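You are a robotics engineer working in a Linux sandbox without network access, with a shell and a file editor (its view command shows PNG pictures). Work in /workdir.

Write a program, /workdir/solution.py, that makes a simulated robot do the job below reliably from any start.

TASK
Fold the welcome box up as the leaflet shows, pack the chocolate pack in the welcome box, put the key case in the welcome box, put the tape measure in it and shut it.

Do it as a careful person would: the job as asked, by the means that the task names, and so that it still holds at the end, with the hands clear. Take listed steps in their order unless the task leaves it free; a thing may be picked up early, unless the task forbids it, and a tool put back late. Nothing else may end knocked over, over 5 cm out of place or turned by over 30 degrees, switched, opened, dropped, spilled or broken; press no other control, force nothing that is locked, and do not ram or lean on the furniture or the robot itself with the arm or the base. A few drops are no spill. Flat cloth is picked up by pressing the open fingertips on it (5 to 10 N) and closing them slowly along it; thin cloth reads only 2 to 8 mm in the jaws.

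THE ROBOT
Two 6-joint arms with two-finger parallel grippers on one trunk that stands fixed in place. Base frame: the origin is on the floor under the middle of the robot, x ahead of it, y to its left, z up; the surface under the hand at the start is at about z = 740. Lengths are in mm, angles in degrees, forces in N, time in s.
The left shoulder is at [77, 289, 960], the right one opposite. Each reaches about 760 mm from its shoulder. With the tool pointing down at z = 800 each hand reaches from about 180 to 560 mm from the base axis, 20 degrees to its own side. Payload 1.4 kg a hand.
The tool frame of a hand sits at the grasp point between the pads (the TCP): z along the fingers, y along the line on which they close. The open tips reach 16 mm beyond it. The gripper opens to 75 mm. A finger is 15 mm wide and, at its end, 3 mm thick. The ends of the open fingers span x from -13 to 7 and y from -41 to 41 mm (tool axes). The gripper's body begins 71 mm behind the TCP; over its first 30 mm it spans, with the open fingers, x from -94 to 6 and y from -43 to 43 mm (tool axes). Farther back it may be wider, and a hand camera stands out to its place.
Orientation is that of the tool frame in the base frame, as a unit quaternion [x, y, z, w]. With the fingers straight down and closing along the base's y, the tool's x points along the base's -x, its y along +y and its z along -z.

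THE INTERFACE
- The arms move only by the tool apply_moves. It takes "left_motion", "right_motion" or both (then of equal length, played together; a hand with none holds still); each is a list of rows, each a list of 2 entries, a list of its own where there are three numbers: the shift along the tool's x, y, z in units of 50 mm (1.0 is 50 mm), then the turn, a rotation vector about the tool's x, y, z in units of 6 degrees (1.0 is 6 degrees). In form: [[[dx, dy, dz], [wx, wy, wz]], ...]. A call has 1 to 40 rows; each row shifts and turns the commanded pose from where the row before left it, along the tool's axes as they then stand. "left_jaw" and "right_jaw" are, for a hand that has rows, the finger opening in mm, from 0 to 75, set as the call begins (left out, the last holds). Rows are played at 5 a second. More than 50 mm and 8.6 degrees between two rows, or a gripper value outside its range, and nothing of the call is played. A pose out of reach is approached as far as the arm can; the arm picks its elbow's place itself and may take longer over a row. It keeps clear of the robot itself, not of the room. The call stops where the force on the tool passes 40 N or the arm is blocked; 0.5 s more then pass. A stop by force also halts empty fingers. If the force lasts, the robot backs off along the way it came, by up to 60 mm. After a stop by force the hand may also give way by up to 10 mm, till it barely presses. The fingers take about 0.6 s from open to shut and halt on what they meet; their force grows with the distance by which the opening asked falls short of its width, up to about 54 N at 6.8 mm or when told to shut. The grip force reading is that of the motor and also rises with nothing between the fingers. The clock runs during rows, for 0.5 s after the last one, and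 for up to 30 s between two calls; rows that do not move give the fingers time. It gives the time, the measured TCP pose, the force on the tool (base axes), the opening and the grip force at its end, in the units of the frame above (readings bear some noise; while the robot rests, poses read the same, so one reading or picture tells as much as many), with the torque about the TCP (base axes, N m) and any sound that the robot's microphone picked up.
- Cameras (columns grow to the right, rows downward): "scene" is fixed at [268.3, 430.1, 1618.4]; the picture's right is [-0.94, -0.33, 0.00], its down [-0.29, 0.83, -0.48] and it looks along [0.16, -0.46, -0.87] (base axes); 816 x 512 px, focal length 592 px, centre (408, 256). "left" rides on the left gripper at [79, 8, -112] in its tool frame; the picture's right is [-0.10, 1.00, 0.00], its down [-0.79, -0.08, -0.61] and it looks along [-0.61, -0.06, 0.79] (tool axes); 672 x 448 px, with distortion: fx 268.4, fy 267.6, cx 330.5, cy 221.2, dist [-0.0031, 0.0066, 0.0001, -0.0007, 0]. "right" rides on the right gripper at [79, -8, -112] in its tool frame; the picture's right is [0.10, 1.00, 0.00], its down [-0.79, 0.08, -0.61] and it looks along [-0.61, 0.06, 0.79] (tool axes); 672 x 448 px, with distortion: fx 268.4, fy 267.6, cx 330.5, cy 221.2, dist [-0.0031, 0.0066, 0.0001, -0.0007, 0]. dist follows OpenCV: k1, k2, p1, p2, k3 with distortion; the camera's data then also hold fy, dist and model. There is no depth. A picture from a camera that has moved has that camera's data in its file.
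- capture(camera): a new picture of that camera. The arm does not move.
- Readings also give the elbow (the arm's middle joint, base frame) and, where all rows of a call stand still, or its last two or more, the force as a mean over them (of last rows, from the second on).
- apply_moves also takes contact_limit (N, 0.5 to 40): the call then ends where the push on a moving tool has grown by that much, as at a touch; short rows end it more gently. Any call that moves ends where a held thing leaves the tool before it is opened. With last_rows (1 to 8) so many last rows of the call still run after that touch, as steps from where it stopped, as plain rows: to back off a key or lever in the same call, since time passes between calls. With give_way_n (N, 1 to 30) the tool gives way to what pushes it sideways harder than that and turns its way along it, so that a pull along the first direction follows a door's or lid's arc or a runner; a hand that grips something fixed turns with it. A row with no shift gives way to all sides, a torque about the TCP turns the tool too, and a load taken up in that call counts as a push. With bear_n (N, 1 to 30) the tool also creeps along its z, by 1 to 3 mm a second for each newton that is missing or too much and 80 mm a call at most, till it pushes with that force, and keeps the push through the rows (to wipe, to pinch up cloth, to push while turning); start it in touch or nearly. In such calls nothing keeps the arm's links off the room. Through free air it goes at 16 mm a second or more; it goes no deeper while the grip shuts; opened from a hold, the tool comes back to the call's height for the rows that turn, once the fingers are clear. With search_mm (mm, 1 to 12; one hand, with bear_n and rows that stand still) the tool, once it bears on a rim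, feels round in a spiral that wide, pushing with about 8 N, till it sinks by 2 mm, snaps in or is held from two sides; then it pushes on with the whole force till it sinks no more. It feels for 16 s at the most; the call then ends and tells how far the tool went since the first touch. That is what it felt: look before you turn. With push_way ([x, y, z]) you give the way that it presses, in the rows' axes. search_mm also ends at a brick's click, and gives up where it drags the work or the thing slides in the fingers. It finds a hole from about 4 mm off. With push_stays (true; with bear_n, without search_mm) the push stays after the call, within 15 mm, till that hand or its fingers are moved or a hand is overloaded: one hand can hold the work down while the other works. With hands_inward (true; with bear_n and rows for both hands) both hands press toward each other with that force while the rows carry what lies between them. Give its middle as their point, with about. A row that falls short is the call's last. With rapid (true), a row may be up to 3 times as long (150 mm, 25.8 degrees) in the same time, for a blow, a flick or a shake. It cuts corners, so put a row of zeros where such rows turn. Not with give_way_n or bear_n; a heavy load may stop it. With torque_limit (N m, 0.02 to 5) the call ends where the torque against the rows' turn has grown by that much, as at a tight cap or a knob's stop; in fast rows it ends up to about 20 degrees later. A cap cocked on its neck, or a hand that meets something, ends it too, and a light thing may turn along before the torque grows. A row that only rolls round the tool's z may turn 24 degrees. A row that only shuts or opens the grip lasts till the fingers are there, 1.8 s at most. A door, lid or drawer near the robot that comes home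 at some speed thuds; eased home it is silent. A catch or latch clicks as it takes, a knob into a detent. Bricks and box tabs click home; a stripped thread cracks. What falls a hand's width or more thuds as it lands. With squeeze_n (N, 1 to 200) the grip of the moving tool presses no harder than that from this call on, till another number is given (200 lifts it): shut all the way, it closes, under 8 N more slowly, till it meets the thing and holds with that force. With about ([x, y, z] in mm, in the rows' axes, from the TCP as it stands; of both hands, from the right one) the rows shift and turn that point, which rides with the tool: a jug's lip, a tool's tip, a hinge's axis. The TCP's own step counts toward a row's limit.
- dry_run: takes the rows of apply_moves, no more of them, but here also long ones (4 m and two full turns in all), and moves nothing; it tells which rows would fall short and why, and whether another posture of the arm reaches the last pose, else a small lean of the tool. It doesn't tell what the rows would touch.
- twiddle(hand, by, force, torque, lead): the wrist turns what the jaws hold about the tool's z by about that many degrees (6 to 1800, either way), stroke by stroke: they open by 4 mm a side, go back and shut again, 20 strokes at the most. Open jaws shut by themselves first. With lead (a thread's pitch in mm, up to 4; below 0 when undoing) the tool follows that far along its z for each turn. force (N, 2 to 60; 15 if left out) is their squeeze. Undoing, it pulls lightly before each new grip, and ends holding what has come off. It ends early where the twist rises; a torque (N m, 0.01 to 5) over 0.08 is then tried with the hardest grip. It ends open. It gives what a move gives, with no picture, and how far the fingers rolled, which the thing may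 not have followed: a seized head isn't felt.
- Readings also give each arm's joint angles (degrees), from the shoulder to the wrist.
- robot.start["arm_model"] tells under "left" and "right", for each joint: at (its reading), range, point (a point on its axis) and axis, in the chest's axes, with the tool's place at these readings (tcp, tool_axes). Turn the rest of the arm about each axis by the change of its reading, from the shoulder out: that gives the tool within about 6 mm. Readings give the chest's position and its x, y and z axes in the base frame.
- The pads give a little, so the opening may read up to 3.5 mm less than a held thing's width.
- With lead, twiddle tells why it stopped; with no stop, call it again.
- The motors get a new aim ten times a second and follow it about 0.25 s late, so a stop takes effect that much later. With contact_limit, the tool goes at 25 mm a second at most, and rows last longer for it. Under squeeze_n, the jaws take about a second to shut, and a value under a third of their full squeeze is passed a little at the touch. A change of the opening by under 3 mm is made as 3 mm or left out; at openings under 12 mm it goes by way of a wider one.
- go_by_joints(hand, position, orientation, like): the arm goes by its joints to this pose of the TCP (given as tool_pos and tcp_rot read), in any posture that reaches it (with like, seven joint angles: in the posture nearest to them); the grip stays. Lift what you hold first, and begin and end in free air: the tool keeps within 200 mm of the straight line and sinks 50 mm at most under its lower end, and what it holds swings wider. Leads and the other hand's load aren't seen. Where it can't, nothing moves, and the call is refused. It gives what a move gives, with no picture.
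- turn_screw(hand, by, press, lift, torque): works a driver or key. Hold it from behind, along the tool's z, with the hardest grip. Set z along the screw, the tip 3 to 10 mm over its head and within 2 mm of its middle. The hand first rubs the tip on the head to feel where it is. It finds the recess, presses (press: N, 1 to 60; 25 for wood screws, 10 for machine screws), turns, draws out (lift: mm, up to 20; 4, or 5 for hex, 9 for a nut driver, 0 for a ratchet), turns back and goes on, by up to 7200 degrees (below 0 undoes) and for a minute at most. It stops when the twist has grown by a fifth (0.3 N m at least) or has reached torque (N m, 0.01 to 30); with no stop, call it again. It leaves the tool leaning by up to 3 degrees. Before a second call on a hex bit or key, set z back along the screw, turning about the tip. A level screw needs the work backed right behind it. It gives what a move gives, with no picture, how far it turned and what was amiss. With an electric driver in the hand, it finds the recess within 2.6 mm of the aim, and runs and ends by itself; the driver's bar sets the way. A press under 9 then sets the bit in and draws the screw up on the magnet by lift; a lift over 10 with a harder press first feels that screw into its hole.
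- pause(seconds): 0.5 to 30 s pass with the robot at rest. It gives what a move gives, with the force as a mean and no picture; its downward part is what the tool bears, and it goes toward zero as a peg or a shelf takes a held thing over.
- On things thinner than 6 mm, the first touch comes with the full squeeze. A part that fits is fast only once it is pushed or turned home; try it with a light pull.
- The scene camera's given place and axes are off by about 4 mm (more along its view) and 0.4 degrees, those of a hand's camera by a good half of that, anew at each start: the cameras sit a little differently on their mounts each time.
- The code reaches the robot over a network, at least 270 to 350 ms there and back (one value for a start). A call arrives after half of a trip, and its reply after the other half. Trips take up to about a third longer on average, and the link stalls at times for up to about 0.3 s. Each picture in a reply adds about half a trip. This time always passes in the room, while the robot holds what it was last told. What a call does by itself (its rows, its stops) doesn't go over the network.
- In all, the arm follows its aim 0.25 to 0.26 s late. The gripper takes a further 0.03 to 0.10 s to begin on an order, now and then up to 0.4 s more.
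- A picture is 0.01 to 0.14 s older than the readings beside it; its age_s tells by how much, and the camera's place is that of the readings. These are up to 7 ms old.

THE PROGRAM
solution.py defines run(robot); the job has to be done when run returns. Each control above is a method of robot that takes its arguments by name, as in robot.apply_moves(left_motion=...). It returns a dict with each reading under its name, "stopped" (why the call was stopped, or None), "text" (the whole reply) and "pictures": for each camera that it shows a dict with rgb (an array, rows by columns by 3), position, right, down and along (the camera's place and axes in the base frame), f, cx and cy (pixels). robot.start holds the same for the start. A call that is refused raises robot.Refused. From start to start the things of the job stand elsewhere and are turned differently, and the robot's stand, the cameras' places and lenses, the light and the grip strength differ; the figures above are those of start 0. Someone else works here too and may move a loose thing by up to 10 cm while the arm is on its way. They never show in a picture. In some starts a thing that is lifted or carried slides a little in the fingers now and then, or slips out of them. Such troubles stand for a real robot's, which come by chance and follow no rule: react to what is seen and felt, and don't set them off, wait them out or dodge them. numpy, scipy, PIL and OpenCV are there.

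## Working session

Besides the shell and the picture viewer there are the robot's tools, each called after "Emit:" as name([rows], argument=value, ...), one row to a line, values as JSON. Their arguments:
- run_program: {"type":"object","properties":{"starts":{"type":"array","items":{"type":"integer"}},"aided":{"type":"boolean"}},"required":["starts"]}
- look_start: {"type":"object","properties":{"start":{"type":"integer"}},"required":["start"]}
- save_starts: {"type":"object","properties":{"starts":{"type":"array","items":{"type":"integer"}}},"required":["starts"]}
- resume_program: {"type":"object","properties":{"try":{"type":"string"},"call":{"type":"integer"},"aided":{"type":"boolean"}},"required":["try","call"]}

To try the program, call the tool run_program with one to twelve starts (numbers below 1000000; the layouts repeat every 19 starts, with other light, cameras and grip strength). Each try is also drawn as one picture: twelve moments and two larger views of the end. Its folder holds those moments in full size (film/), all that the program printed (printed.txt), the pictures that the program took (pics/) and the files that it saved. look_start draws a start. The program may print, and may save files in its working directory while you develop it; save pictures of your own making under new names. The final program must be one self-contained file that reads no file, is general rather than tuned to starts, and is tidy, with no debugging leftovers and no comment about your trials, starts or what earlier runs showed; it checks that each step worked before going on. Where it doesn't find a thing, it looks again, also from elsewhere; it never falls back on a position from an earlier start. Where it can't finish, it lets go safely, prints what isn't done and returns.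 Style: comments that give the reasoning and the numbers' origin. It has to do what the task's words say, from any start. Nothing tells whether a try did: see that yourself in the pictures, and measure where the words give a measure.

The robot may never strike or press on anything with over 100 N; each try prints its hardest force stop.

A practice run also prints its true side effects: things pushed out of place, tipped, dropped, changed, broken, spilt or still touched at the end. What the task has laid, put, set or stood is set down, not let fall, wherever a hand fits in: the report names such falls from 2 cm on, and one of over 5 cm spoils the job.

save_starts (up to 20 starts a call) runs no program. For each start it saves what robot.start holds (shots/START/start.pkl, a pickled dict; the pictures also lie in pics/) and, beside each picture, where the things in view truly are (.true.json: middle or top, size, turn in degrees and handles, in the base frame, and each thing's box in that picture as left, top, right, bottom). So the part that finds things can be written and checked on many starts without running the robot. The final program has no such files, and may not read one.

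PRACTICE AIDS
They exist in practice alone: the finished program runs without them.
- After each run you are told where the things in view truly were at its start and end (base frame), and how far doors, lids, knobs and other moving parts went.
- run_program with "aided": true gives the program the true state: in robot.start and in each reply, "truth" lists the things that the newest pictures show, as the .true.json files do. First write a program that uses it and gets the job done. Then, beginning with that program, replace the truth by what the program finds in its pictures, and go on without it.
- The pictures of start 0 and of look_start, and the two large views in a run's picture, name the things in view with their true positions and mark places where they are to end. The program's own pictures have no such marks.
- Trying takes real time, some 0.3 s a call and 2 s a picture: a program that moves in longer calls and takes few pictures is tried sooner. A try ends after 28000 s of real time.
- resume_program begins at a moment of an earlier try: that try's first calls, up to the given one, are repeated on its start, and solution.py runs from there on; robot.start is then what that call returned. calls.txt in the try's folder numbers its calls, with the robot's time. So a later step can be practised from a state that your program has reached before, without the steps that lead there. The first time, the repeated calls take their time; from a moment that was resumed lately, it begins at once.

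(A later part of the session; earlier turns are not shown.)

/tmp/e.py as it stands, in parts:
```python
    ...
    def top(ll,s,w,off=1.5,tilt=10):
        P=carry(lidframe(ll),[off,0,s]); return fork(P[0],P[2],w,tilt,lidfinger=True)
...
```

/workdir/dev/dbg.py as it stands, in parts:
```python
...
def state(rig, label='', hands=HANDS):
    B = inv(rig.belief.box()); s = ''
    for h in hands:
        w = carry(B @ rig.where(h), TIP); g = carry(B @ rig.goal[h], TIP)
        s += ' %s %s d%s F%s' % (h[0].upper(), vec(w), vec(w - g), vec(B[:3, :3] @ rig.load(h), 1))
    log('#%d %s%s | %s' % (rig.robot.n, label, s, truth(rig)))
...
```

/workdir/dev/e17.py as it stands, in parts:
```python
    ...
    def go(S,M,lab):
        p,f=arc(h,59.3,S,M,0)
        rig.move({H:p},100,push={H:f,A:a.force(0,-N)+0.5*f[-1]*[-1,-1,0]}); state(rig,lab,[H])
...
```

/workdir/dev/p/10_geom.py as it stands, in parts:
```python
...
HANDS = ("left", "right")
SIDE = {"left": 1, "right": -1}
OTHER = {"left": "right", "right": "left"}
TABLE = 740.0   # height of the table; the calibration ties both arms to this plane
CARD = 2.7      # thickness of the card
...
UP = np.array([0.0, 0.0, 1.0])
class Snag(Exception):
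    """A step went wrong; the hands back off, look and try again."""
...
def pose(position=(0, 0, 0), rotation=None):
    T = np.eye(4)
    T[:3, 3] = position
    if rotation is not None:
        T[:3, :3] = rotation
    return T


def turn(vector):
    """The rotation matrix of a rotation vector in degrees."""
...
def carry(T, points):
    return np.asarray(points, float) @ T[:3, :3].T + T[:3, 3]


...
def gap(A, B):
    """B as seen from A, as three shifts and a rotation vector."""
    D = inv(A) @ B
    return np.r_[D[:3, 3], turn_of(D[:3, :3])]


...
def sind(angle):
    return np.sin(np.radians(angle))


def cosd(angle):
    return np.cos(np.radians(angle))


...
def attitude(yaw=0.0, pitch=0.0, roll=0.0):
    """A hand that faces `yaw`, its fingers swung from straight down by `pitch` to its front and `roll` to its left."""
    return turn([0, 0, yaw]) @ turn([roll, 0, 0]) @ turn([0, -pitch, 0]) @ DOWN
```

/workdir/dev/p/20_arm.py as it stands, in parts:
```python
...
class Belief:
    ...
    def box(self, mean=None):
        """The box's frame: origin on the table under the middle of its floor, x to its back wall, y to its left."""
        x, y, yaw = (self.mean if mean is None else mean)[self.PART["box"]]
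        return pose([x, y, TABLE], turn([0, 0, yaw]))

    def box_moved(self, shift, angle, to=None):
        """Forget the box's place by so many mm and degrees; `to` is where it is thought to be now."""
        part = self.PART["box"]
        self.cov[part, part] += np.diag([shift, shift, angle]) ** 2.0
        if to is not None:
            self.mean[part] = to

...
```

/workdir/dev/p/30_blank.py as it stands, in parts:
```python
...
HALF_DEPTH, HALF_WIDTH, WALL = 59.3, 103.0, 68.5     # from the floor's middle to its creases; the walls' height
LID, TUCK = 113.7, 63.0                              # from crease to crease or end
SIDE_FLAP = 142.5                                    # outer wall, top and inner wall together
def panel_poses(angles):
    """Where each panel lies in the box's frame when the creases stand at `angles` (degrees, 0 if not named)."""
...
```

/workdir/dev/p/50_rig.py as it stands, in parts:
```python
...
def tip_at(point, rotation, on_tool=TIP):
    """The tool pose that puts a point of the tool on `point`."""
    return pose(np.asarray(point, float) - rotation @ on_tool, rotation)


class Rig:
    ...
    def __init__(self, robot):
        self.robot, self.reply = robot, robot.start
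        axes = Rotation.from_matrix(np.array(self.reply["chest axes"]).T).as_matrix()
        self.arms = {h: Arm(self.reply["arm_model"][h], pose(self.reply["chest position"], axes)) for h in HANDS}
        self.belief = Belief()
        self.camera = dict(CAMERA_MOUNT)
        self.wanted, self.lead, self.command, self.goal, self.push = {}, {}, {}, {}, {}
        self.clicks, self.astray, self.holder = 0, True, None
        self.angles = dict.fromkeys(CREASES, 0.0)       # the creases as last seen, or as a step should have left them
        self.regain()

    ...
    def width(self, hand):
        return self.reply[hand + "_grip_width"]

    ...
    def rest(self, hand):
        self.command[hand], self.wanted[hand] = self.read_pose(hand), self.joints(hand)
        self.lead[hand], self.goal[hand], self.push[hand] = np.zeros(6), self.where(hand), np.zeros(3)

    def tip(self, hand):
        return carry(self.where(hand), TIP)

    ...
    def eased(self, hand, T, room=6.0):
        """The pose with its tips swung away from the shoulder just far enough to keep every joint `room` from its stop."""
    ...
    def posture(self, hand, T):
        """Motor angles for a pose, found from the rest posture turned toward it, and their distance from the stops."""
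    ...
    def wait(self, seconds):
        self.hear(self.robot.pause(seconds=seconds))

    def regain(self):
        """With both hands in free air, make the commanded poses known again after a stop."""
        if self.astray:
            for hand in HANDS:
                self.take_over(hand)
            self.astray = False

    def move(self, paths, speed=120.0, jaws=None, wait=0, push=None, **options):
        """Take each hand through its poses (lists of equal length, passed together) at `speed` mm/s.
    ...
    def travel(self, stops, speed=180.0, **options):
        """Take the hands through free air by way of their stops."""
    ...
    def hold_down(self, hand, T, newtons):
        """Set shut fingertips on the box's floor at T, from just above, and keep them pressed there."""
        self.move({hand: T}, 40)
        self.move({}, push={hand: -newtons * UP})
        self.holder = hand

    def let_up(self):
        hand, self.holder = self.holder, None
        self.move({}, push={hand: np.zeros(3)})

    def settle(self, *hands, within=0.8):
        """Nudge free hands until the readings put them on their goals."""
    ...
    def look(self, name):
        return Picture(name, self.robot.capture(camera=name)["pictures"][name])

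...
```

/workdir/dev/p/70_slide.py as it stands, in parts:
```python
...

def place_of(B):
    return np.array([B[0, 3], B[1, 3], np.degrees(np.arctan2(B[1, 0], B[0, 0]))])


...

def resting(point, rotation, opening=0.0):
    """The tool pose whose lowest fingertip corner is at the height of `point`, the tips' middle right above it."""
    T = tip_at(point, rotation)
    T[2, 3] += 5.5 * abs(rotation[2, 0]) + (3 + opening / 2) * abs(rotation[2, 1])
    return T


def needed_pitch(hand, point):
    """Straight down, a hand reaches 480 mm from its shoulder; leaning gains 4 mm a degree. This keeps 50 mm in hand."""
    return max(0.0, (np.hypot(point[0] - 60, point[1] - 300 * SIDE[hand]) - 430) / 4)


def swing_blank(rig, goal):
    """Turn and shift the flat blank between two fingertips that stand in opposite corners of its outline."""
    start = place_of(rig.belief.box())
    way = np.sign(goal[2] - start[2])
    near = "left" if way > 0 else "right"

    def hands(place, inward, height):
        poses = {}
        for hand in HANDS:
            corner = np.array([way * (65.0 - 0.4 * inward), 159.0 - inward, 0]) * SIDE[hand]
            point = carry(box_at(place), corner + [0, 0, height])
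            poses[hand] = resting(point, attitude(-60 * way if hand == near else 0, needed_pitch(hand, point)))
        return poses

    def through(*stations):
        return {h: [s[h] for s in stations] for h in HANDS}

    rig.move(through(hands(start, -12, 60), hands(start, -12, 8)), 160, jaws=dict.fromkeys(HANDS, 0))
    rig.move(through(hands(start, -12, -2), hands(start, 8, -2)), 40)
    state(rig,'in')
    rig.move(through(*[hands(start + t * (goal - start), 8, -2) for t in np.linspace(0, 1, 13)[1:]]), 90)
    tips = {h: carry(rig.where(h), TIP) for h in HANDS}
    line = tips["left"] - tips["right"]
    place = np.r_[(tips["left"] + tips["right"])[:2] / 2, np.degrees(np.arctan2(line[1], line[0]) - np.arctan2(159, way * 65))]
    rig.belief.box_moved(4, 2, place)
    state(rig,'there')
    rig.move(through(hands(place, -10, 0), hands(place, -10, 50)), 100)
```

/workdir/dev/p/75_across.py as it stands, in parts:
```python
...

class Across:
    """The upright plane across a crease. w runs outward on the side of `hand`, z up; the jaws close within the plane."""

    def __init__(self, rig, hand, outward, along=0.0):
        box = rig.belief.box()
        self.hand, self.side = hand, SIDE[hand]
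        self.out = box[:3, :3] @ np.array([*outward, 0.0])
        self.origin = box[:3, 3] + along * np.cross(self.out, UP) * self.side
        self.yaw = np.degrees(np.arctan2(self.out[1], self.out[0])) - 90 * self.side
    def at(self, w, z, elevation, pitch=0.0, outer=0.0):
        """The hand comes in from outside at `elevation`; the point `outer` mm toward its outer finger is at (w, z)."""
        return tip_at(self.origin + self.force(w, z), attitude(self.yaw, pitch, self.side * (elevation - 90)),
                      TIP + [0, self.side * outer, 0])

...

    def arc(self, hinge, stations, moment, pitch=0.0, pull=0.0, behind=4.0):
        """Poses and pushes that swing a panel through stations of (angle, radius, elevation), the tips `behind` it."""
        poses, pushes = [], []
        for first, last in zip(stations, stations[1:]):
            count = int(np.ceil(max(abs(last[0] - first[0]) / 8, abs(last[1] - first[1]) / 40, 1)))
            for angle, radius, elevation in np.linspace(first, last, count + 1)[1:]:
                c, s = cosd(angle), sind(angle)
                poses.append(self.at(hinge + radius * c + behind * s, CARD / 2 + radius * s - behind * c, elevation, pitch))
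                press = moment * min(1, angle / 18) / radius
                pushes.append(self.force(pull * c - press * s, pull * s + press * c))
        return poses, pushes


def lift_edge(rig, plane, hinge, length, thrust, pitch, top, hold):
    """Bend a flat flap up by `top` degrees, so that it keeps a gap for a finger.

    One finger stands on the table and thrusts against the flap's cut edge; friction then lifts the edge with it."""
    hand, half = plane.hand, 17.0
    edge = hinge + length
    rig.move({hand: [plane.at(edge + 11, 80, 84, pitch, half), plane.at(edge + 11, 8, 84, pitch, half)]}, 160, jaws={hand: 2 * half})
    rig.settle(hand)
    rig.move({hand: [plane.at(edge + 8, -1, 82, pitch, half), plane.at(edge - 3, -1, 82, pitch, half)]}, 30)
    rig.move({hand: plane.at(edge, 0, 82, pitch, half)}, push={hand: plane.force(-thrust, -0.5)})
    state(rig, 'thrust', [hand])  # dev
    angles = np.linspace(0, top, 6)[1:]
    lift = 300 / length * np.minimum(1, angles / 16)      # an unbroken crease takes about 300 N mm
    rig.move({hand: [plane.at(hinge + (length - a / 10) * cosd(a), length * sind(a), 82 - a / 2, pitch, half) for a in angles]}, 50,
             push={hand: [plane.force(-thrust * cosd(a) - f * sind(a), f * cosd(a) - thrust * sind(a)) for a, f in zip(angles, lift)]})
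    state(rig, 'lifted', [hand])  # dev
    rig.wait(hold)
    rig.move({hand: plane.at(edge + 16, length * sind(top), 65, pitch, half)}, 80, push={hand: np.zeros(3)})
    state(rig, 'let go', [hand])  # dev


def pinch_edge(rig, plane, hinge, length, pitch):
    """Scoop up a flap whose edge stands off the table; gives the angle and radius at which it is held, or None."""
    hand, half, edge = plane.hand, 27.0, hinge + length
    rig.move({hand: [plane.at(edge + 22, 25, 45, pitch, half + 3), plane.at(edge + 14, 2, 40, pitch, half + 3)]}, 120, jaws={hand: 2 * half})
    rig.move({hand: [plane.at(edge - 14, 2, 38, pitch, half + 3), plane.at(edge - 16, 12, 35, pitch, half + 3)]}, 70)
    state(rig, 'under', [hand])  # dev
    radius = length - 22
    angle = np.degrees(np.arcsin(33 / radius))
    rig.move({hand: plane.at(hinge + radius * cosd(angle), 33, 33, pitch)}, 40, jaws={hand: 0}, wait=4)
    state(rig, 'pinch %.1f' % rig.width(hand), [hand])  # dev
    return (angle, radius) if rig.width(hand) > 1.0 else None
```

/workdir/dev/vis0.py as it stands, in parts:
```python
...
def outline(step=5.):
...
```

```bash
cd /workdir; cat > dev/p/55_frames.py <<'E'


# ---------------------------------------------------------------- poses tied to the box

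def place_of(B):
    return np.array([B[0, 3], B[1, 3], np.degrees(np.arctan2(B[1, 0], B[0, 0]))])


def box_at(place):
    return pose([place[0], place[1], TABLE], turn([0, 0, place[2]]))


def sided(hand, point, yaw=0.0, pitch=0.0, elevation=90.0):
    """The tips at `point`. The figures are those for the left hand; for the right one they are mirrored."""
    side = SIDE[hand]
    return tip_at([point[0], side * point[1], point[2]], attitude(side * yaw, pitch, side * (elevation - 90)))


def inbox(rig, hand, *figures):
    return rig.belief.box() @ sided(hand, *figures)


def box_vector(rig, hand, vector):
    return rig.belief.box()[:3, :3] @ (np.asarray(vector, float) * [1, SIDE[hand], 1])


def lookout(rig, hand):
    """Where a hand waits between steps: clear of the box in any state, its camera seeing the box between the fingers."""
    return pose(rig.belief.box()[:3, 3]) @ sided(hand, (-40, 250, 195), -75, 22)


def inspect(rig):
    """Look at the box from both sides to learn its place and the angles of its creases."""
    rig.travel({hand: lookout(rig, hand) for hand in HANDS}, jaws=dict.fromkeys(HANDS, 75), wait=1)
    rig.regain()
    fit_box(rig, [rig.look(hand) for hand in HANDS])
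    state(rig, 'inspected', [])  # dev


def back_off(rig):
    """After a snag: stop pushing, let go, and draw each hand back along its fingers till it is above the box."""
    rig.holder = None
    for hand in HANDS:
        rig.rest(hand)
    rig.move({}, jaws={h: min(75, rig.width(h) + 14) for h in HANDS}, wait=3, squeeze_n=200)
    for hand in HANDS:
        T = rig.goal[hand]
        if np.linalg.norm(gap(T, lookout(rig, hand))[:3]) > 40:
            rise = max(TABLE + 250 - T[2, 3], 0)
            drawn = [T @ pose([0, 0, -d]) for d in (25, 50, 75)]
            above = [pose(t * max(rise + 75 * T[2, 2], 0) * UP) @ drawn[-1] for t in (0.3, 0.6, 1)]
            rig.move({hand: [rig.eased(hand, P, 4) for P in drawn + above]}, 100)
E
python3 - <<'E'
p='/workdir/dev/p/70_slide.py'; s=open(p).read()
a=s.index('def place_of'); b=s.index('def resting')
s=s[:a]+s[b:]
a=s.index('def swing_blank')
s=s[:a]+'''def swing_places(start, goal):
    """The blank's way from one place to another. It turns before it goes farther out, to keep its lid off the leaflet."""
    return [start + [t * t, t, t] * (goal - start) for t in np.linspace(0, 1, 13)]


def swing_blank(rig, goal):
    """Turn and shift the flat blank between two fingertips that stand in opposite corners of its outline."""
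    start = place_of(rig.belief.box())
    way = np.sign(goal[2])
    near = "left" if way > 0 else "right"

    def through(*stations):
        paths = {hand: [] for hand in HANDS}
        for place, inward, height in stations:
            for hand in HANDS:
                corner = np.array([way * (65.0 - 0.4 * inward), 159.0 - inward, 0]) * SIDE[hand]
                point = carry(box_at(place), corner + [0, 0, height])
                paths[hand].append(resting(point, attitude(-60 * way if hand == near else 0, needed_pitch(hand, point))))
        return paths

    rig.travel(through((start, -14, 50)), jaws=dict.fromkeys(HANDS, 0))
    rig.move(through((start, -14, 8)))
    rig.settle(*HANDS)
    # The card is 2.7 mm thick, so the tips must stay right on the table: 3 N hold them there.
    rig.move(through((start, -14, 0), (start, 8, 0)), 40, push=dict.fromkeys(HANDS, [-3 * UP] * 2))
    state(rig, 'in')  # dev
    rig.move(through(*[(place, 8, 0) for place in swing_places(start, goal)[1:]]), 90)
    line = rig.tip("left") - rig.tip("right")
    place = np.r_[(rig.tip("left") + rig.tip("right"))[:2] / 2,
                  np.degrees(np.arctan2(line[1], line[0]) - np.arctan2(159, way * 65))]
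    rig.belief.box_moved(4, 2, place)
    state(rig, 'there')  # dev
    rig.move(through((place, -10, 2), (place, -10, 70)), 100, push=dict.fromkeys(HANDS, np.zeros((2, 3))))


def shift_box(rig, goal):
    """Slide the box toward `goal` by its front wall, as far as a wrist can turn in one go."""
    start, front = place_of(rig.belief.box()), rig.angles["front"]

    def grip(hand, yaw, share, rise=0.0):
        # The fingers lie along the wall, 18 mm below its top and beside the notch in its middle.
        B = box_at(start + share * (goal - start))
        point = [-HALF_DEPTH - (50 + rise) * cosd(front), 30 * SIDE[hand], (50 + rise) * sind(front)]
        return B @ tip_at(point, turn([0, front - 90, 0]) @ attitude(yaw, 12 * (yaw * SIDE[hand] < 0)))

    def span(hand, yaw):
        rooms = [rig.posture(hand, grip(hand, yaw, share, rise))[1] for share in np.linspace(0, 1, 11) for rise in (0, 45)]
        return np.sum(np.minimum.accumulate(rooms)[1::2] > 6) - 1

    hands = HANDS if abs(start[2]) < 25 else ["left" if start[2] < 0 else "right"]
    hand, yaw = max([(h, y * SIDE[h]) for h in hands for y in (-90, 90)], key=lambda choice: span(*choice))
    share = span(hand, yaw) / 10
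    if share <= 0:
        raise Snag("the front wall is out of reach")
    rig.travel({hand: [grip(hand, yaw, 0, 60)]}, jaws={hand: 44})
    rig.move({hand: grip(hand, yaw, 0)}, 100)
    rig.move({}, jaws={hand: 0}, wait=3)
    state(rig, 'pinch %.1f' % rig.width(hand), [hand])  # dev
    if rig.width(hand) < 1:
        raise Snag("the fingers missed the front wall")
    rig.move({hand: [grip(hand, yaw, t * share) for t in np.linspace(0, 1, 7)[1:]]}, 120)
    rig.belief.box_moved(5, 4, start + share * (goal - start))
    rig.move({}, jaws={hand: 30}, wait=2)
    rig.move({hand: rig.eased(hand, grip(hand, yaw, share, 60))})
'''
open(p,'w').write(s)
p='/workdir/dev/p/75_across.py'; s=open(p).read()
s=s.replace('''    def arc(self''','''    def polar(self, hinge, radius, angle, elevation, pitch=0.0):
        return self.at(hinge + radius * cosd(angle), CARD / 2 + radius * sind(angle), elevation, pitch)

    def arc(self''')
s=s.replace('''    rig.move({hand: [plane.at(edge + 11, 80, 84, pitch, half), plane.at(edge + 11, 8, 84, pitch, half)]}, 160, jaws={hand: 2 * half})
''','''    rig.travel({hand: plane.at(edge + 12, 50, 84, pitch, half)}, jaws={hand: 2 * half})
    rig.move({hand: plane.at(edge + 12, 8, 84, pitch, half)})
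''')
s=s[:s.index('def pinch_edge')]+'''def pinch_edge(rig, plane, hinge, length):
    """Scoop up a flap whose edge stands off the table; gives the angle at which it is held."""
    hand, half, edge = plane.hand, 27.0, hinge + length
    rig.travel({hand: plane.at(edge + 22, 30, 45, 12, half + 3)}, 140, jaws={hand: 2 * half})
    rig.move({hand: [plane.at(edge + 14, 2, 40, 12, half + 3), plane.at(edge - 14, 2, 38, 12, half + 3),
                     plane.at(edge - 16, 12, 35, 12, half + 3)]}, 70)
    state(rig, 'under', [hand])  # dev
    angle = np.degrees(np.arcsin(33 / (length - PINCH)))
    rig.move({hand: plane.polar(hinge, length - PINCH, angle, 33, 12)}, 40, jaws={hand: 0}, wait=4)
    return angle


def take_flap(rig, plane, hinge, length, last, thrust, top):
    """Pinch the free end of the row of panels that ends with `last`. Gives its radius and angle about the hinge."""
    hand = plane.hand
    outward = rig.belief.box()[:3, :3].T @ plane.out
    P = panel_poses(rig.angles)[last]
    end, along = carry(P, (hinge + length - PINCH) * outward + CARD / 2 * UP), P[:3, :3] @ outward
    radius = np.hypot(end @ outward - hinge, end[2])
    angle = np.degrees(np.arctan2(end[2], end @ outward - hinge))
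    if end[2] > 36:
        slope = max(33, np.degrees(np.arctan2(along[2], along @ outward)))
        T = plane.polar(hinge, radius, angle, min(slope, 85), 12)
        rig.travel({hand: rig.eased(hand, T @ pose([0, 0, -60]))}, jaws={hand: 64})
        rig.move({hand: T}, 80)
        rig.move({}, jaws={hand: 0}, wait=4)
    else:
        radius = length - PINCH
        for attempt in range(3):
            if attempt or end[2] < 12:
                lift_edge(rig, plane, hinge, length, thrust + 1.5 * attempt, 0, top, 2)
            angle = pinch_edge(rig, plane, hinge, length)
            state(rig, 'pinch %.1f' % rig.width(hand), [hand])  # dev
            if rig.width(hand) > 1:
                break
    if rig.width(hand) < 1:
        raise Snag("the fingers missed the flap")
    return radius, angle


def swing_flap(rig, plane, hinge, radius, angles, moment=0.0):
    """Swing a pinched flap through these angles. The hand lies along it, but no flatter than the table lets it."""
    stations = [(a, radius, np.interp(a, [10, 35, 60, 88, 100], [33, 37, 58, 82, 88])) for a in angles]
    poses, pushes = plane.arc(hinge, stations, moment, 12, 3 * (moment > 0), 0)
    rig.move({plane.hand: poses}, 120, push={plane.hand: pushes})
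'''
s=s.replace('''class Across:''','''PINCH = 22.0     # how far the fingers reach over a flap's end to hold it


class Across:''')
s=s.replace("    state(rig, 'pinch %.1f' % rig.width(hand), [hand])  # dev\n    return (angle","    return (angle")
open(p,'w').write(s)
E
cat > dev/p/80_walls.py <<'E'


# ---------------------------------------------------------------- the walls

# Folded card keeps about 0.58 of the greatest angle at which it was held, once it has been held for three times its
# creep time of 4 s. So a wall that is to stand upright has to be bent almost flat and kept there.
SET_TIME = 12.0


def crosswise(rig):
    """The planes across the back and the front crease while the box stands turned, each worked by the hand on its side."""
    behind = "left" if place_of(rig.belief.box())[2] > 0 else "right"
    return Across(rig, behind, (1, 0)), Across(rig, OTHER[behind], (-1, 0), -24)


def overbend(rig, plane, stations, moment, pitch):
    """Push the front or back wall over with shut fingertips, let it take its set and ease it back."""
    hand = plane.hand
    poses, pushes = plane.arc(HALF_DEPTH, stations, moment, pitch)
    rig.move({hand: poses}, 100, push={hand: pushes})
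    state(rig, 'over')  # dev
    rig.wait(SET_TIME)
    state(rig, 'held')  # dev
    poses, pushes = plane.arc(HALF_DEPTH, [stations[-1], (120, 55, 42), (66, 55, 30)], 0, pitch)
    rig.move({hand: poses}, 120, push={hand: pushes})


def fold_front(rig):
    """Fold the front wall up. It is too short to be lifted by its edge, so the blank is first tipped up by its lid."""
    back, front = crosswise(rig)
    far, near = back.hand, front.hand
    length = WALL + LID + TUCK
    if rig.angles["front"] < 20:
        rig.travel({near: front.at(22, 60, 45)}, jaws={near: 0})
        rig.move({near: front.at(22, 12, 45)})
        rig.hold_down(near, front.at(22, 1, 45, outer=3), 20)
        radius, angle = take_flap(rig, back, HALF_DEPTH, length, "tuck", 8, 20)
        rig.angles["back"] = 58
        swing_flap(rig, back, HALF_DEPTH, radius, [angle, 35, 60, 88, 100], 340)
        state(rig, 'swung')  # dev
        rig.wait(5)
        swing_flap(rig, back, HALF_DEPTH, radius, [100, 88, 60])
        rig.let_up()
        rig.move({near: [front.at(40, 25, 45), front.at(150, 25, 32), front.at(148, 4, 30)]}, 150)
        swing_flap(rig, back, HALF_DEPTH, radius, [60, 35, 24])
        state(rig, 'tipped')  # dev
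        rig.move({near: front.at(114, 4, 30)}, 80)
        swing_flap(rig, back, HALF_DEPTH, radius, [24, 35, 50])
        rig.move({}, jaws={far: 30}, wait=2)
        rig.move({far: back.polar(HALF_DEPTH, radius + 55, 50, 50, 12)})
        state(rig, 'let go')  # dev
        begin = 14
    else:
        begin = rig.angles["front"] - 12
        rig.travel({near: [front.at(165, 50, 32), front.at(145, 12, 30)]}, jaws={near: 0})
        rig.move({near: front.arc(HALF_DEPTH, [(begin - 1, 55, 30), (begin, 55, 30)], 0)[0]}, 80)
    inside = Across(rig, far, (1, 0), -24)
    rig.move({far: [rig.eased(far, T) for T in (inside.at(190, 275, 62, 10), inside.at(70, 270, 72, 10), inside.at(30, 130, 76, 5))]
              + [inside.at(18, 12, 76, 5)]}, 160, jaws={far: 0})
    rig.hold_down(far, inside.at(16, 1, 76, 5), 22)
    state(rig, 'hold')  # dev
    rig.angles["front"] = 85
    overbend(rig, front, [(begin, 55, 30)] + [s for s in ((40, 55, 30), (75, 55, 32), (100, 55, 40), (160, 55, 42)) if s[0] > begin], 240, 0)
    rig.let_up()
    rig.move({far: [inside.at(18, 20, 76, 5)] + [rig.eased(far, T) for T in (inside.at(30, 130, 76, 5), inside.at(70, 275, 72, 10),
                                                                             inside.at(230, 275, 70, 10))]}, 160)
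    rig.move({near: [front.at(135, 60, 40), front.at(170, 120, 65)]}, 160)
    rig.belief.box_moved(4, 2)


def fold_back(rig):
    """Fold the back wall up while the other hand holds the front wall. The lid meets that hand and is bent back by it."""
    back, front = crosswise(rig)
    far, near = back.hand, front.hand
    slope = min(rig.angles["front"], 84)
    rig.travel({near: front.polar(HALF_DEPTH, 110, slope, slope, 5)}, jaws={near: 44})
    rig.move({near: front.polar(HALF_DEPTH, 50, slope, slope, 5)}, 100)
    rig.move({}, jaws={near: 0}, wait=3)
    if rig.width(near) < 1:
        raise Snag("the fingers missed the front wall")
    rig.move({}, push={near: -10 * UP})
    rig.holder = near
    begin = rig.angles["back"] - 20
    rig.travel({far: [back.at(310, 150, 45, 10), back.at(260, 60, 26, 10)]}, jaws={far: 0})
    rig.move({far: back.arc(HALF_DEPTH, [(begin - 1, 55, 26), (begin, 55, 26)], 0, 10)[0]}, 140)
    state(rig, 'behind')  # dev
    rig.angles.update(back=85, lid=-25)
    overbend(rig, back, [(begin, 55, 26)] + [s for s in ((55, 55, 26), (80, 55, 32), (100, 55, 42), (135, 55, 52), (160, 53, 58)) if s[0] > begin], 340, 10)
    rig.move({far: [back.at(250, 60, 28, 10), back.at(290, 140, 50, 10)]}, 160)
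    rig.let_up()
    rig.move({}, jaws={near: 30}, wait=2)
    rig.move({near: front.polar(HALF_DEPTH, 125, slope, slope, 5)})
    rig.belief.box_moved(5, 3)


def fold_ears(rig, hand):
    """Fold in the ears on one side that stand out, while the other hand holds the floor down."""
    other = OTHER[hand]

    def holder(v, z):
        return rig.belief.box() @ pose([5, 0, z], turn([0, -12, 0])) @ sided(other, (0, v, 0), -90, 20)

    def behind_ear(wall, angle, pitch, elevation, radius=38.0):
        """The tips 5 mm behind the ear, low on it so that the hand passes under the lid's wing; and the push there."""
        P = panel_poses({wall: rig.angles[wall], f"left {wall} ear": angle})[f"left {wall} ear"]
        up = HALF_DEPTH + np.interp(angle, [90, 130], [18, 13])
        point = carry(P, [up if wall == "back" else -up, 100 + radius, CARD / 2 - 5])
        return inbox(rig, hand, point, 0, pitch, elevation), (box_vector(rig, hand, 2.2 * P[:3, 2]) - 0.5 * UP) * (angle > 0)

    rig.travel({other: holder(25, 110)}, jaws={other: 0})
    rig.move({other: holder(25, 12)}, 140)
    rig.hold_down(other, holder(25, 3), 18)
    rig.travel({hand: inbox(rig, hand, (0, 225, 70), 0, 5, 45)}, jaws={hand: 0})
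    for wall, way in (("back", 1), ("front", -1)):
        name = f"{hand} {wall} ear"
        if rig.angles[name] >= EAR_IN:
            continue
        angles = [-25, -10, 10, 30, 50, 70, 90, 110, 130, 150, 160]
        # Behind the back ear the hand has to lean forward as it comes round, to stay off the back wall.
        leans = [(np.interp(a, [30, 90, 150], [0, 20, 32]), np.interp(a, [30, 150], [38, 32])) if way > 0 else (0, 42) for a in angles]
        poses, pushes = zip(*[behind_ear(wall, a, *lean) for a, lean in zip(angles, leans)])
        rig.move({hand: [inbox(rig, hand, (85 * way, 205, 45), 0, 0, 40), inbox(rig, hand, (95 * way, 175, 22), 0, 0, 40), poses[0]]}, 160)
        rig.angles[name] = 92
        rig.move({hand: list(poses[1:])}, 120, push={hand: pushes[1:]})
        state(rig, 'ear', [hand])  # dev
        rig.wait(8)
        path = [*poses[-2:4:-1], behind_ear(wall, 60, *leans[5], 70)[0], inbox(rig, hand, (0, 205, 55), 0, 8, 42)]
        rig.move({hand: path}, 160, push={hand: np.zeros((len(path), 3))})
    rig.let_up()
    rig.move({other: [holder(25, 20), holder(25, 120)]}, 160)
    rig.move({hand: inbox(rig, hand, (-20, 230, 120), -20, 10, 65)}, 160)
    rig.belief.box_moved(4, 2)


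def roll_side(rig, hand):
    """Fold the outer side wall up, roll its inner wall over the ears and press it down till its tabs click."""
    other = OTHER[hand]
    plane = Across(rig, hand, (0, SIDE[hand]))

    def holder(z):
        return inbox(rig, other, (-5, 58, z), 0, 25, 82)

    def behind_inner(outer, roll, elevation, opening, pitch=20.0, radius=48.0):
        """The inner finger 3 mm behind the inner wall, which is rolled by `roll` from the outer one; and the wall's normal."""
        P = panel_poses({"left outer": outer, "left top": roll / 2, "left inner": roll / 2})["left inner"]
        point = carry(P, [0, 179.2 + radius, CARD / 2 - 3])
        return plane.at(*point[1:], elevation, pitch, -opening / 2), plane.force(*P[1:3, 2])

    rig.travel({other: holder(110)}, jaws={other: 0})
    rig.move({other: holder(15)}, 140)
    rig.hold_down(other, holder(5), 18)
    if rig.angles[hand + " outer"] < 40:
        radius, angle = take_flap(rig, plane, HALF_WIDTH, SIDE_FLAP, hand + " inner", 7, 16)
        rig.angles[hand + " outer"] = 50
        swing_flap(rig, plane, HALF_WIDTH, radius, [angle, 35, 60, 88], 200)
        state(rig, 'swung', [hand])  # dev
        rig.wait(5)
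        swing_flap(rig, plane, HALF_WIDTH, radius, [88, 60, 56])
        rig.move({}, jaws={hand: 30}, wait=1)
        rig.move({hand: plane.polar(HALF_WIDTH, 170, 56, 56, 12)})
    rig.travel({hand: behind_inner(40, 10, 42, 70, radius=95)[0]}, jaws={hand: 70})
    rig.move({hand: behind_inner(40, 10, 36, 70)[0]})
    state(rig, 'behind', [hand])  # dev
    # The inner finger rolls the wall over; the outer one ends up behind the outer wall and keeps it upright.
    rig.angles.update({hand + " outer": 90, hand + " top": 90, hand + " inner": 90})
    for stations, force in ((((55, 12, 38), (68, 18, 44), (80, 22, 50), (88, 30, 50)), 1.5), (((87, 45, 52), (86, 60, 55), (86, 75, 62)), 3)):
        poses, normals = zip(*[behind_inner(*s, 70) for s in stations])
        rig.move({hand: list(poses)}, 80, push={hand: force * np.array(normals)})
        state(rig, 'roll', [hand])  # dev
    for station in ((87, 90, 70, 66), (88, 105, 80, 62), (89, 120, 88, 56, 28), (90, 135, 90, 47, 36), (90, 150, 90, 36, 42)):
        rig.move({hand: behind_inner(*station)[0]}, 60, jaws={hand: station[3]}, push={hand: -2.5 * UP})
    state(rig, 'rolled %.1f' % rig.width(hand), [hand])  # dev
    rig.move({hand: astride(rig, hand, 92, 28)}, 60, jaws={hand: 28}, push={hand: np.zeros(3)})
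    lock_side(rig, hand)
    rig.let_up()
    rig.move({other: [holder(30), holder(120)]}, 140)
    rig.belief.box_moved(4, 2)


def astride(rig, hand, v, z):
    """The jaws astride the side wall and leaning along it, so that their slanted part can press on its top."""
    return inbox(rig, hand, (28, v, z), 0, 45)


def lock_side(rig, hand):
    """Squeeze the doubled side wall and press it down, which seats the inner wall's two tabs in the floor."""
    clicks = rig.clicks
    rig.move({hand: astride(rig, hand, 98, 26)}, 60, jaws={hand: 17}, wait=2)
    rig.move({hand: astride(rig, hand, 99, 21)}, push={hand: -12 * UP})
    for opening in (12, 8):
        rig.move({}, jaws={hand: opening}, wait=4)
    state(rig, 'squeezed %.1f' % rig.width(hand), [hand])  # dev
    rig.move({}, push={hand: np.zeros(3)})
    rig.move({}, jaws={hand: 24}, wait=2)
    rig.move({hand: astride(rig, hand, 100, 19)}, push={hand: -20 * UP})
    state(rig, 'pressed', [hand])  # dev
    rig.move({}, push={hand: np.zeros(3)})
    rig.move({hand: [astride(rig, hand, 100, 45), inbox(rig, hand, (10, 105, 110), 0, 30)]}, 100)
    rig.locked[hand] += rig.clicks - clicks
E
sed -i 's/        self.clicks, self.astray, self.holder = 0, True, None/        self.clicks, self.astray, self.holder = 0, True, None\n        self.locked = dict.fromkeys(HANDS, 0)           # clicks heard from each side wall'"'"'s tabs/' dev/p/50_rig.py; grep -n "click" runs/044_start2/log.txt runs/04[0-3]_start2/log.txt | head; cat runs/044_start2/log.txt | cut -c1-200 | tail -50
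```

```text
runs/044_start2/log.txt:1:   #234 ['heard: click, click']
runs/044_start2/log.txt:26:   #269 ['heard: click, click']
runs/040_start2/log.txt:1:   #232 ['heard: click, click']
runs/041_start2/log.txt:1:   #232 ['heard: click, click']
runs/041_start2/log.txt:4:{'stopped': None, 'time_s': 423.9, 'heard': 'click, click', 'stops so far': '1, the hardest at 40 N'}
runs/042_start2/log.txt:1:   #234 ['heard: click, click']
runs/043_start2/log.txt:2:   #234 ['heard: click, click']
   #234 ['heard: click, click']
#234 press L (5,251,107) d(0,0,0) F(0.0,0.0,0.0) R (19,-100,11) d(-9,0,-8) F(-1.1,-0.7,-16.7) | F=83 B=86 lid=1 Lw=1 Rfe=90 Ro=90 Rt=82 Ri=97 box 395,11,742 y13 t0
#239 hold L (4,251,107) d(0,0,0) F(0.0,0.0,0.0) R (-11,-60,0) d(-6,-2,-5) F(-0.7,-0.6,-15.9) | F=88 B=88 lid=1 Lfe=87 Lw=1 Rfe=90 Ro=90 Rt=84 Ri=96 box 395,11,741 y13 t0
#245 thrust L (0,226,3) d(0,-2,0) F(0.3,-6.2,1.9) | F=88 B=88 Lfe=87 Lbe=65 Rfe=90 Ro=90 Rt=84 Ri=96 box 395,11,741 y13 t0
#246 lifted L (0,214,48) d(0,-8,4) F(0.4,-5.5,0.5) | F=88 B=88 Lfe=87 Lbe=65 Lo=1 Lt=19 Li=17 Lw=1 Rfe=90 Ro=90 Rt=84 Ri=96 box 395,11,741 y13 t0
#248 let go L (-2,245,46) d(-2,-1,-0) F(0.7,1.3,3.0) | F=88 B=88 lid=1 Lbe=65 Lt=5 Li=4 Rfe=90 Ro=90 Rt=84 Ri=96 box 395,11,741 y13 t0
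#250 under L (-1,214,34) d(-1,2,-2) F(0.0,-0.4,0.6) | F=88 B=88 Lfe=87 Lbe=65 Lo=3 Lt=8 Li=5 Rfe=90 Ro=90 Rt=84 Ri=96 box 395,11,741 y13 t0
#251 pinch 2.0 L (1,217,34) d(1,-2,1) F(-0.3,2.0,0.6) | F=88 B=88 Lfe=87 Lbe=65 Lo=6 Lt=14 Li=12 Rfe=90 Ro=90 Rt=84 Ri=96 box 395,12,741 y13 t0
#252 swing L (-3,185,95) d(-3,21,-10) F(0.3,-6.3,1.7) | F=88 B=83 Lfe=87 Lbe=67 Lo=23 Lt=25 Li=13 Lw=1 Rfe=90 Ro=90 Rt=84 Ri=96 box 394,12,750 y14 t5
#253 swing L (-4,151,117) d(-4,44,-5) F(-0.8,-9.0,1.0) | F=88 B=83 Lfe=87 Lbe=70 Lo=27 Lt=50 Li=11 Lw=1 Rfe=90 Ro=90 Rt=83 Ri=96 box 394,11,755 y14 t8
#257 rel L (0,198,141) d(0,0,1) F(-0.0,1.1,2.1) | F=88 B=87 lid=1 Lo=42 Lt=16 Li=3 Lw=1 Rfe=90 Ro=90 Rt=83 Ri=96 box 394,12,741 y13 t0
#258 behind L (-3,216,56) d(-3,1,-1) F(0.8,-1.5,-0.4) | F=88 B=87 Lfe=89 Lbe=83 Lo=42 Lt=16 Li=3 Rfe=90 Ro=90 Rt=83 Ri=96 box 394,12,741 y13 t0
#259 (88, 30, 50, 70) L (2,109,101) d(2,-2,2) F(0.1,-1.0,-0.6) | F=88 B=87 Lfe=89 Lbe=89 Lo=84 Lt=31 Li=8 Lw=1 Rfe=90 Ro=90 Rt=83 Ri=96 box 394,12,741 y13 t0
#260 (86, 75, 62, 70) L (1,86,80) d(1,-4,2) F(0.3,-1.2,-4.9) | F=88 B=87 Lfe=90 Lbe=90 Lo=90 Lt=51 Li=15 Lw=1 Rfe=90 Ro=90 Rt=83 Ri=96 box 394,12,741 y13 t0
#261 (87, 90, 70, 66) w66.1 L (1,85,69) d(1,-1,-1) F(-0.4,0.5,-1.7) | F=88 B=87 Lfe=89 Lbe=89 Lo=88 Lt=71 Li=15 Lw=1 Rfe=90 Ro=90 Rt=83 Ri=96 box 394,12,741 y13 t0
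#262 (88, 105, 80, 62) w62.2 L (1,85,59) d(1,2,-3) F(-0.7,0.3,-0.4) | F=88 B=88 Lfe=89 Lbe=89 Lo=86 Lt=90 Li=14 Lw=1 Rfe=90 Ro=90 Rt=83 Ri=96 box 395,12,741 y13 t0
#263 (89, 120, 88, 56, 28) w56.3 L (2,82,53) d(2,-1,1) F(-0.4,0.1,-1.9) | F=88 B=88 Lfe=89 Lbe=89 Lo=88 Lt=94 Li=21 Lw=1 Rfe=90 Ro=90 Rt=83 Ri=96 box 395,12,741 y13 t0
#264 (90, 135, 90, 47, 36) w47.3 L (0,83,39) d(0,-2,-2) F(-1.0,0.5,0.3) | F=88 B=88 Lfe=90 Lbe=90 Lo=90 Lt=99 Li=33 Lw=1 Rfe=90 Ro=90 Rt=83 Ri=96 box 395,12,741 y13 t0
#265 (90, 150, 90, 36, 42) w36.4 L (0,87,32) d(0,-1,-0) F(-0.3,0.4,-2.4) | F=88 B=88 Lfe=90 Lbe=90 Lo=90 Lt=99 Li=48 Lw=1 Rfe=90 Ro=90 Rt=83 Ri=96 box 395,12,741 y13 t0
== checkpoint l150 call 265 t 485.0
#266 w27.7 L (24,91,25) d(-4,-1,-3) F(2.0,-0.2,-1.9) | F=88 B=88 Lfe=90 Lbe=90 Lo=89 Lt=96 Li=64 Lw=1 Rfe=90 Ro=90 Rt=83 Ri=96 box 398,11,741 y11 t0
     {'left outer': 89.1, 'left top': 95.9, 'left inner': 64.4, 'right outer': 89.6, 'right top': 83.2, 'right inner': 96.2, 'front': 87.9, 'back': 87.6}
   #267 STOPPED stopped in row 3 (left hand): the held thing left the tool; the commanded pose is now the measured one
#268 w17.4 L (28,99,26) d(0,1,-0) F(-0.1,0.1,-0.5) | F=87 B=87 Lfe=90 Lbe=90 Lo=90 Lt=80 Li=100 Lw=1 Rfe=90 Ro=90 Rt=83 Ri=96 box 399,10,741 y11 t0
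     {'left outer': 89.7, 'left top': 79.7, 'left inner': 99.6, 'right outer': 89.6, 'right top': 83.1, 'right inner': 96.2, 'front': 87.4, 'back': 87.3}
   #269 ['heard: click, click']
#269 press L (18,100,15) d(-10,1,-6) F(-0.8,1.0,-6.7) | F=89 B=89 Lfe=90 Lbe=90 Lo=90 Lt=89 Li=90 Lw=1 Rfe=90 Ro=90 Rt=83 Ri=96 box 399,10,741 y11 t0
     {'left outer': 90.2, 'left top': 89.4, 'left inner': 90.0, 'right outer': 89.6, 'right top': 83.1, 'right inner': 96.3, 'front': 89.2, 'back': 89.1}
#270 shut w11.8 L (18,100,15) d(-10,1,-6) F(-1.7,1.2,-5.4) | F=89 B=89 Lfe=90 Lbe=90 Lo=90 Lt=90 Li=90 Lw=1 Rfe=90 Ro=90 Rt=83 Ri=96 box 399,10,741 y11 t0
     {'left outer': 90.0, 'left top': 90.2, 'left inner': 90.2, 'right outer': 89.6, 'right top': 83.0, 'right inner': 96.3, 'front': 89.3, 'back': 89.2}
#271 shut w9.2 L (18,99,15) d(-10,0,-6) F(-1.1,1.1,-6.4) | F=89 B=89 Lfe=90 Lbe=90 Lo=90 Lt=90 Li=90 Lw=1 Rfe=90 Ro=90 Rt=83 Ri=96 box 399,10,741 y11 t0
     {'left outer': 89.6, 'left top': 90.2, 'left inner': 90.2, 'right outer': 89.6, 'right top': 83.0, 'right inner': 96.3, 'front': 89.3, 'back': 89.2}
#273 open L (26,98,20) d(-2,-1,-1) F(-2.2,1.2,4.0) R (-13,-63,-1) d(-8,-5,-6) F(-0.6,-0.1,-16.3) | F=89 B=89 Lfe=90 Lbe=90 Lo=90 Lt=90 Li=90 Lw=1 Rfe=90 Ro=90 Rt=83 Ri=96 box 399,10,741 y11 t0
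#274 press L (18,100,13) d(-10,0,-6) F(-1.4,0.9,-13.7) | F=89 B=89 Lfe=90 Lbe=90 Lo=90 Lt=90 Li=89 Lw=1 Rfe=90 Ro=90 Rt=83 Ri=96 box 399,10,741 y11 t0
     {'left outer': 90.3, 'left top': 90.0, 'left inner': 89.4, 'right outer': 89.6, 'right top': 83.0, 'right inner': 96.3, 'front': 89.3, 'back': 89.3}
    off {'left outer': 89.6, 'left top': 90.0, 'left inner': 89.4, 'right outer': 89.6, 'right top': 83.0, 'right inner': 96.3, 'front': 89.3, 'back': 89.3}
#279 done L (-21,202,128) d(0,0,0) F(0.0,0.0,0.0) R (-25,-200,127) d(0,0,0) F(0.0,0.0,0.0) | lid=-1 Lfe=90 Lbe=90 Lo=90 Lt=90 Li=89 Lw=1 Rfe=90 Ro=90 Rt=83 Ri=96 box 399,10,741 y11 t0
     {'left outer': 89.6, 'left top': 90.0, 'left inner': 89.4, 'right outer': 89.6, 'right top': 83.0, 'right inner': 96.3, 'front': None, 'back': None}
== checkpoint sides call 279 t 508.8
```

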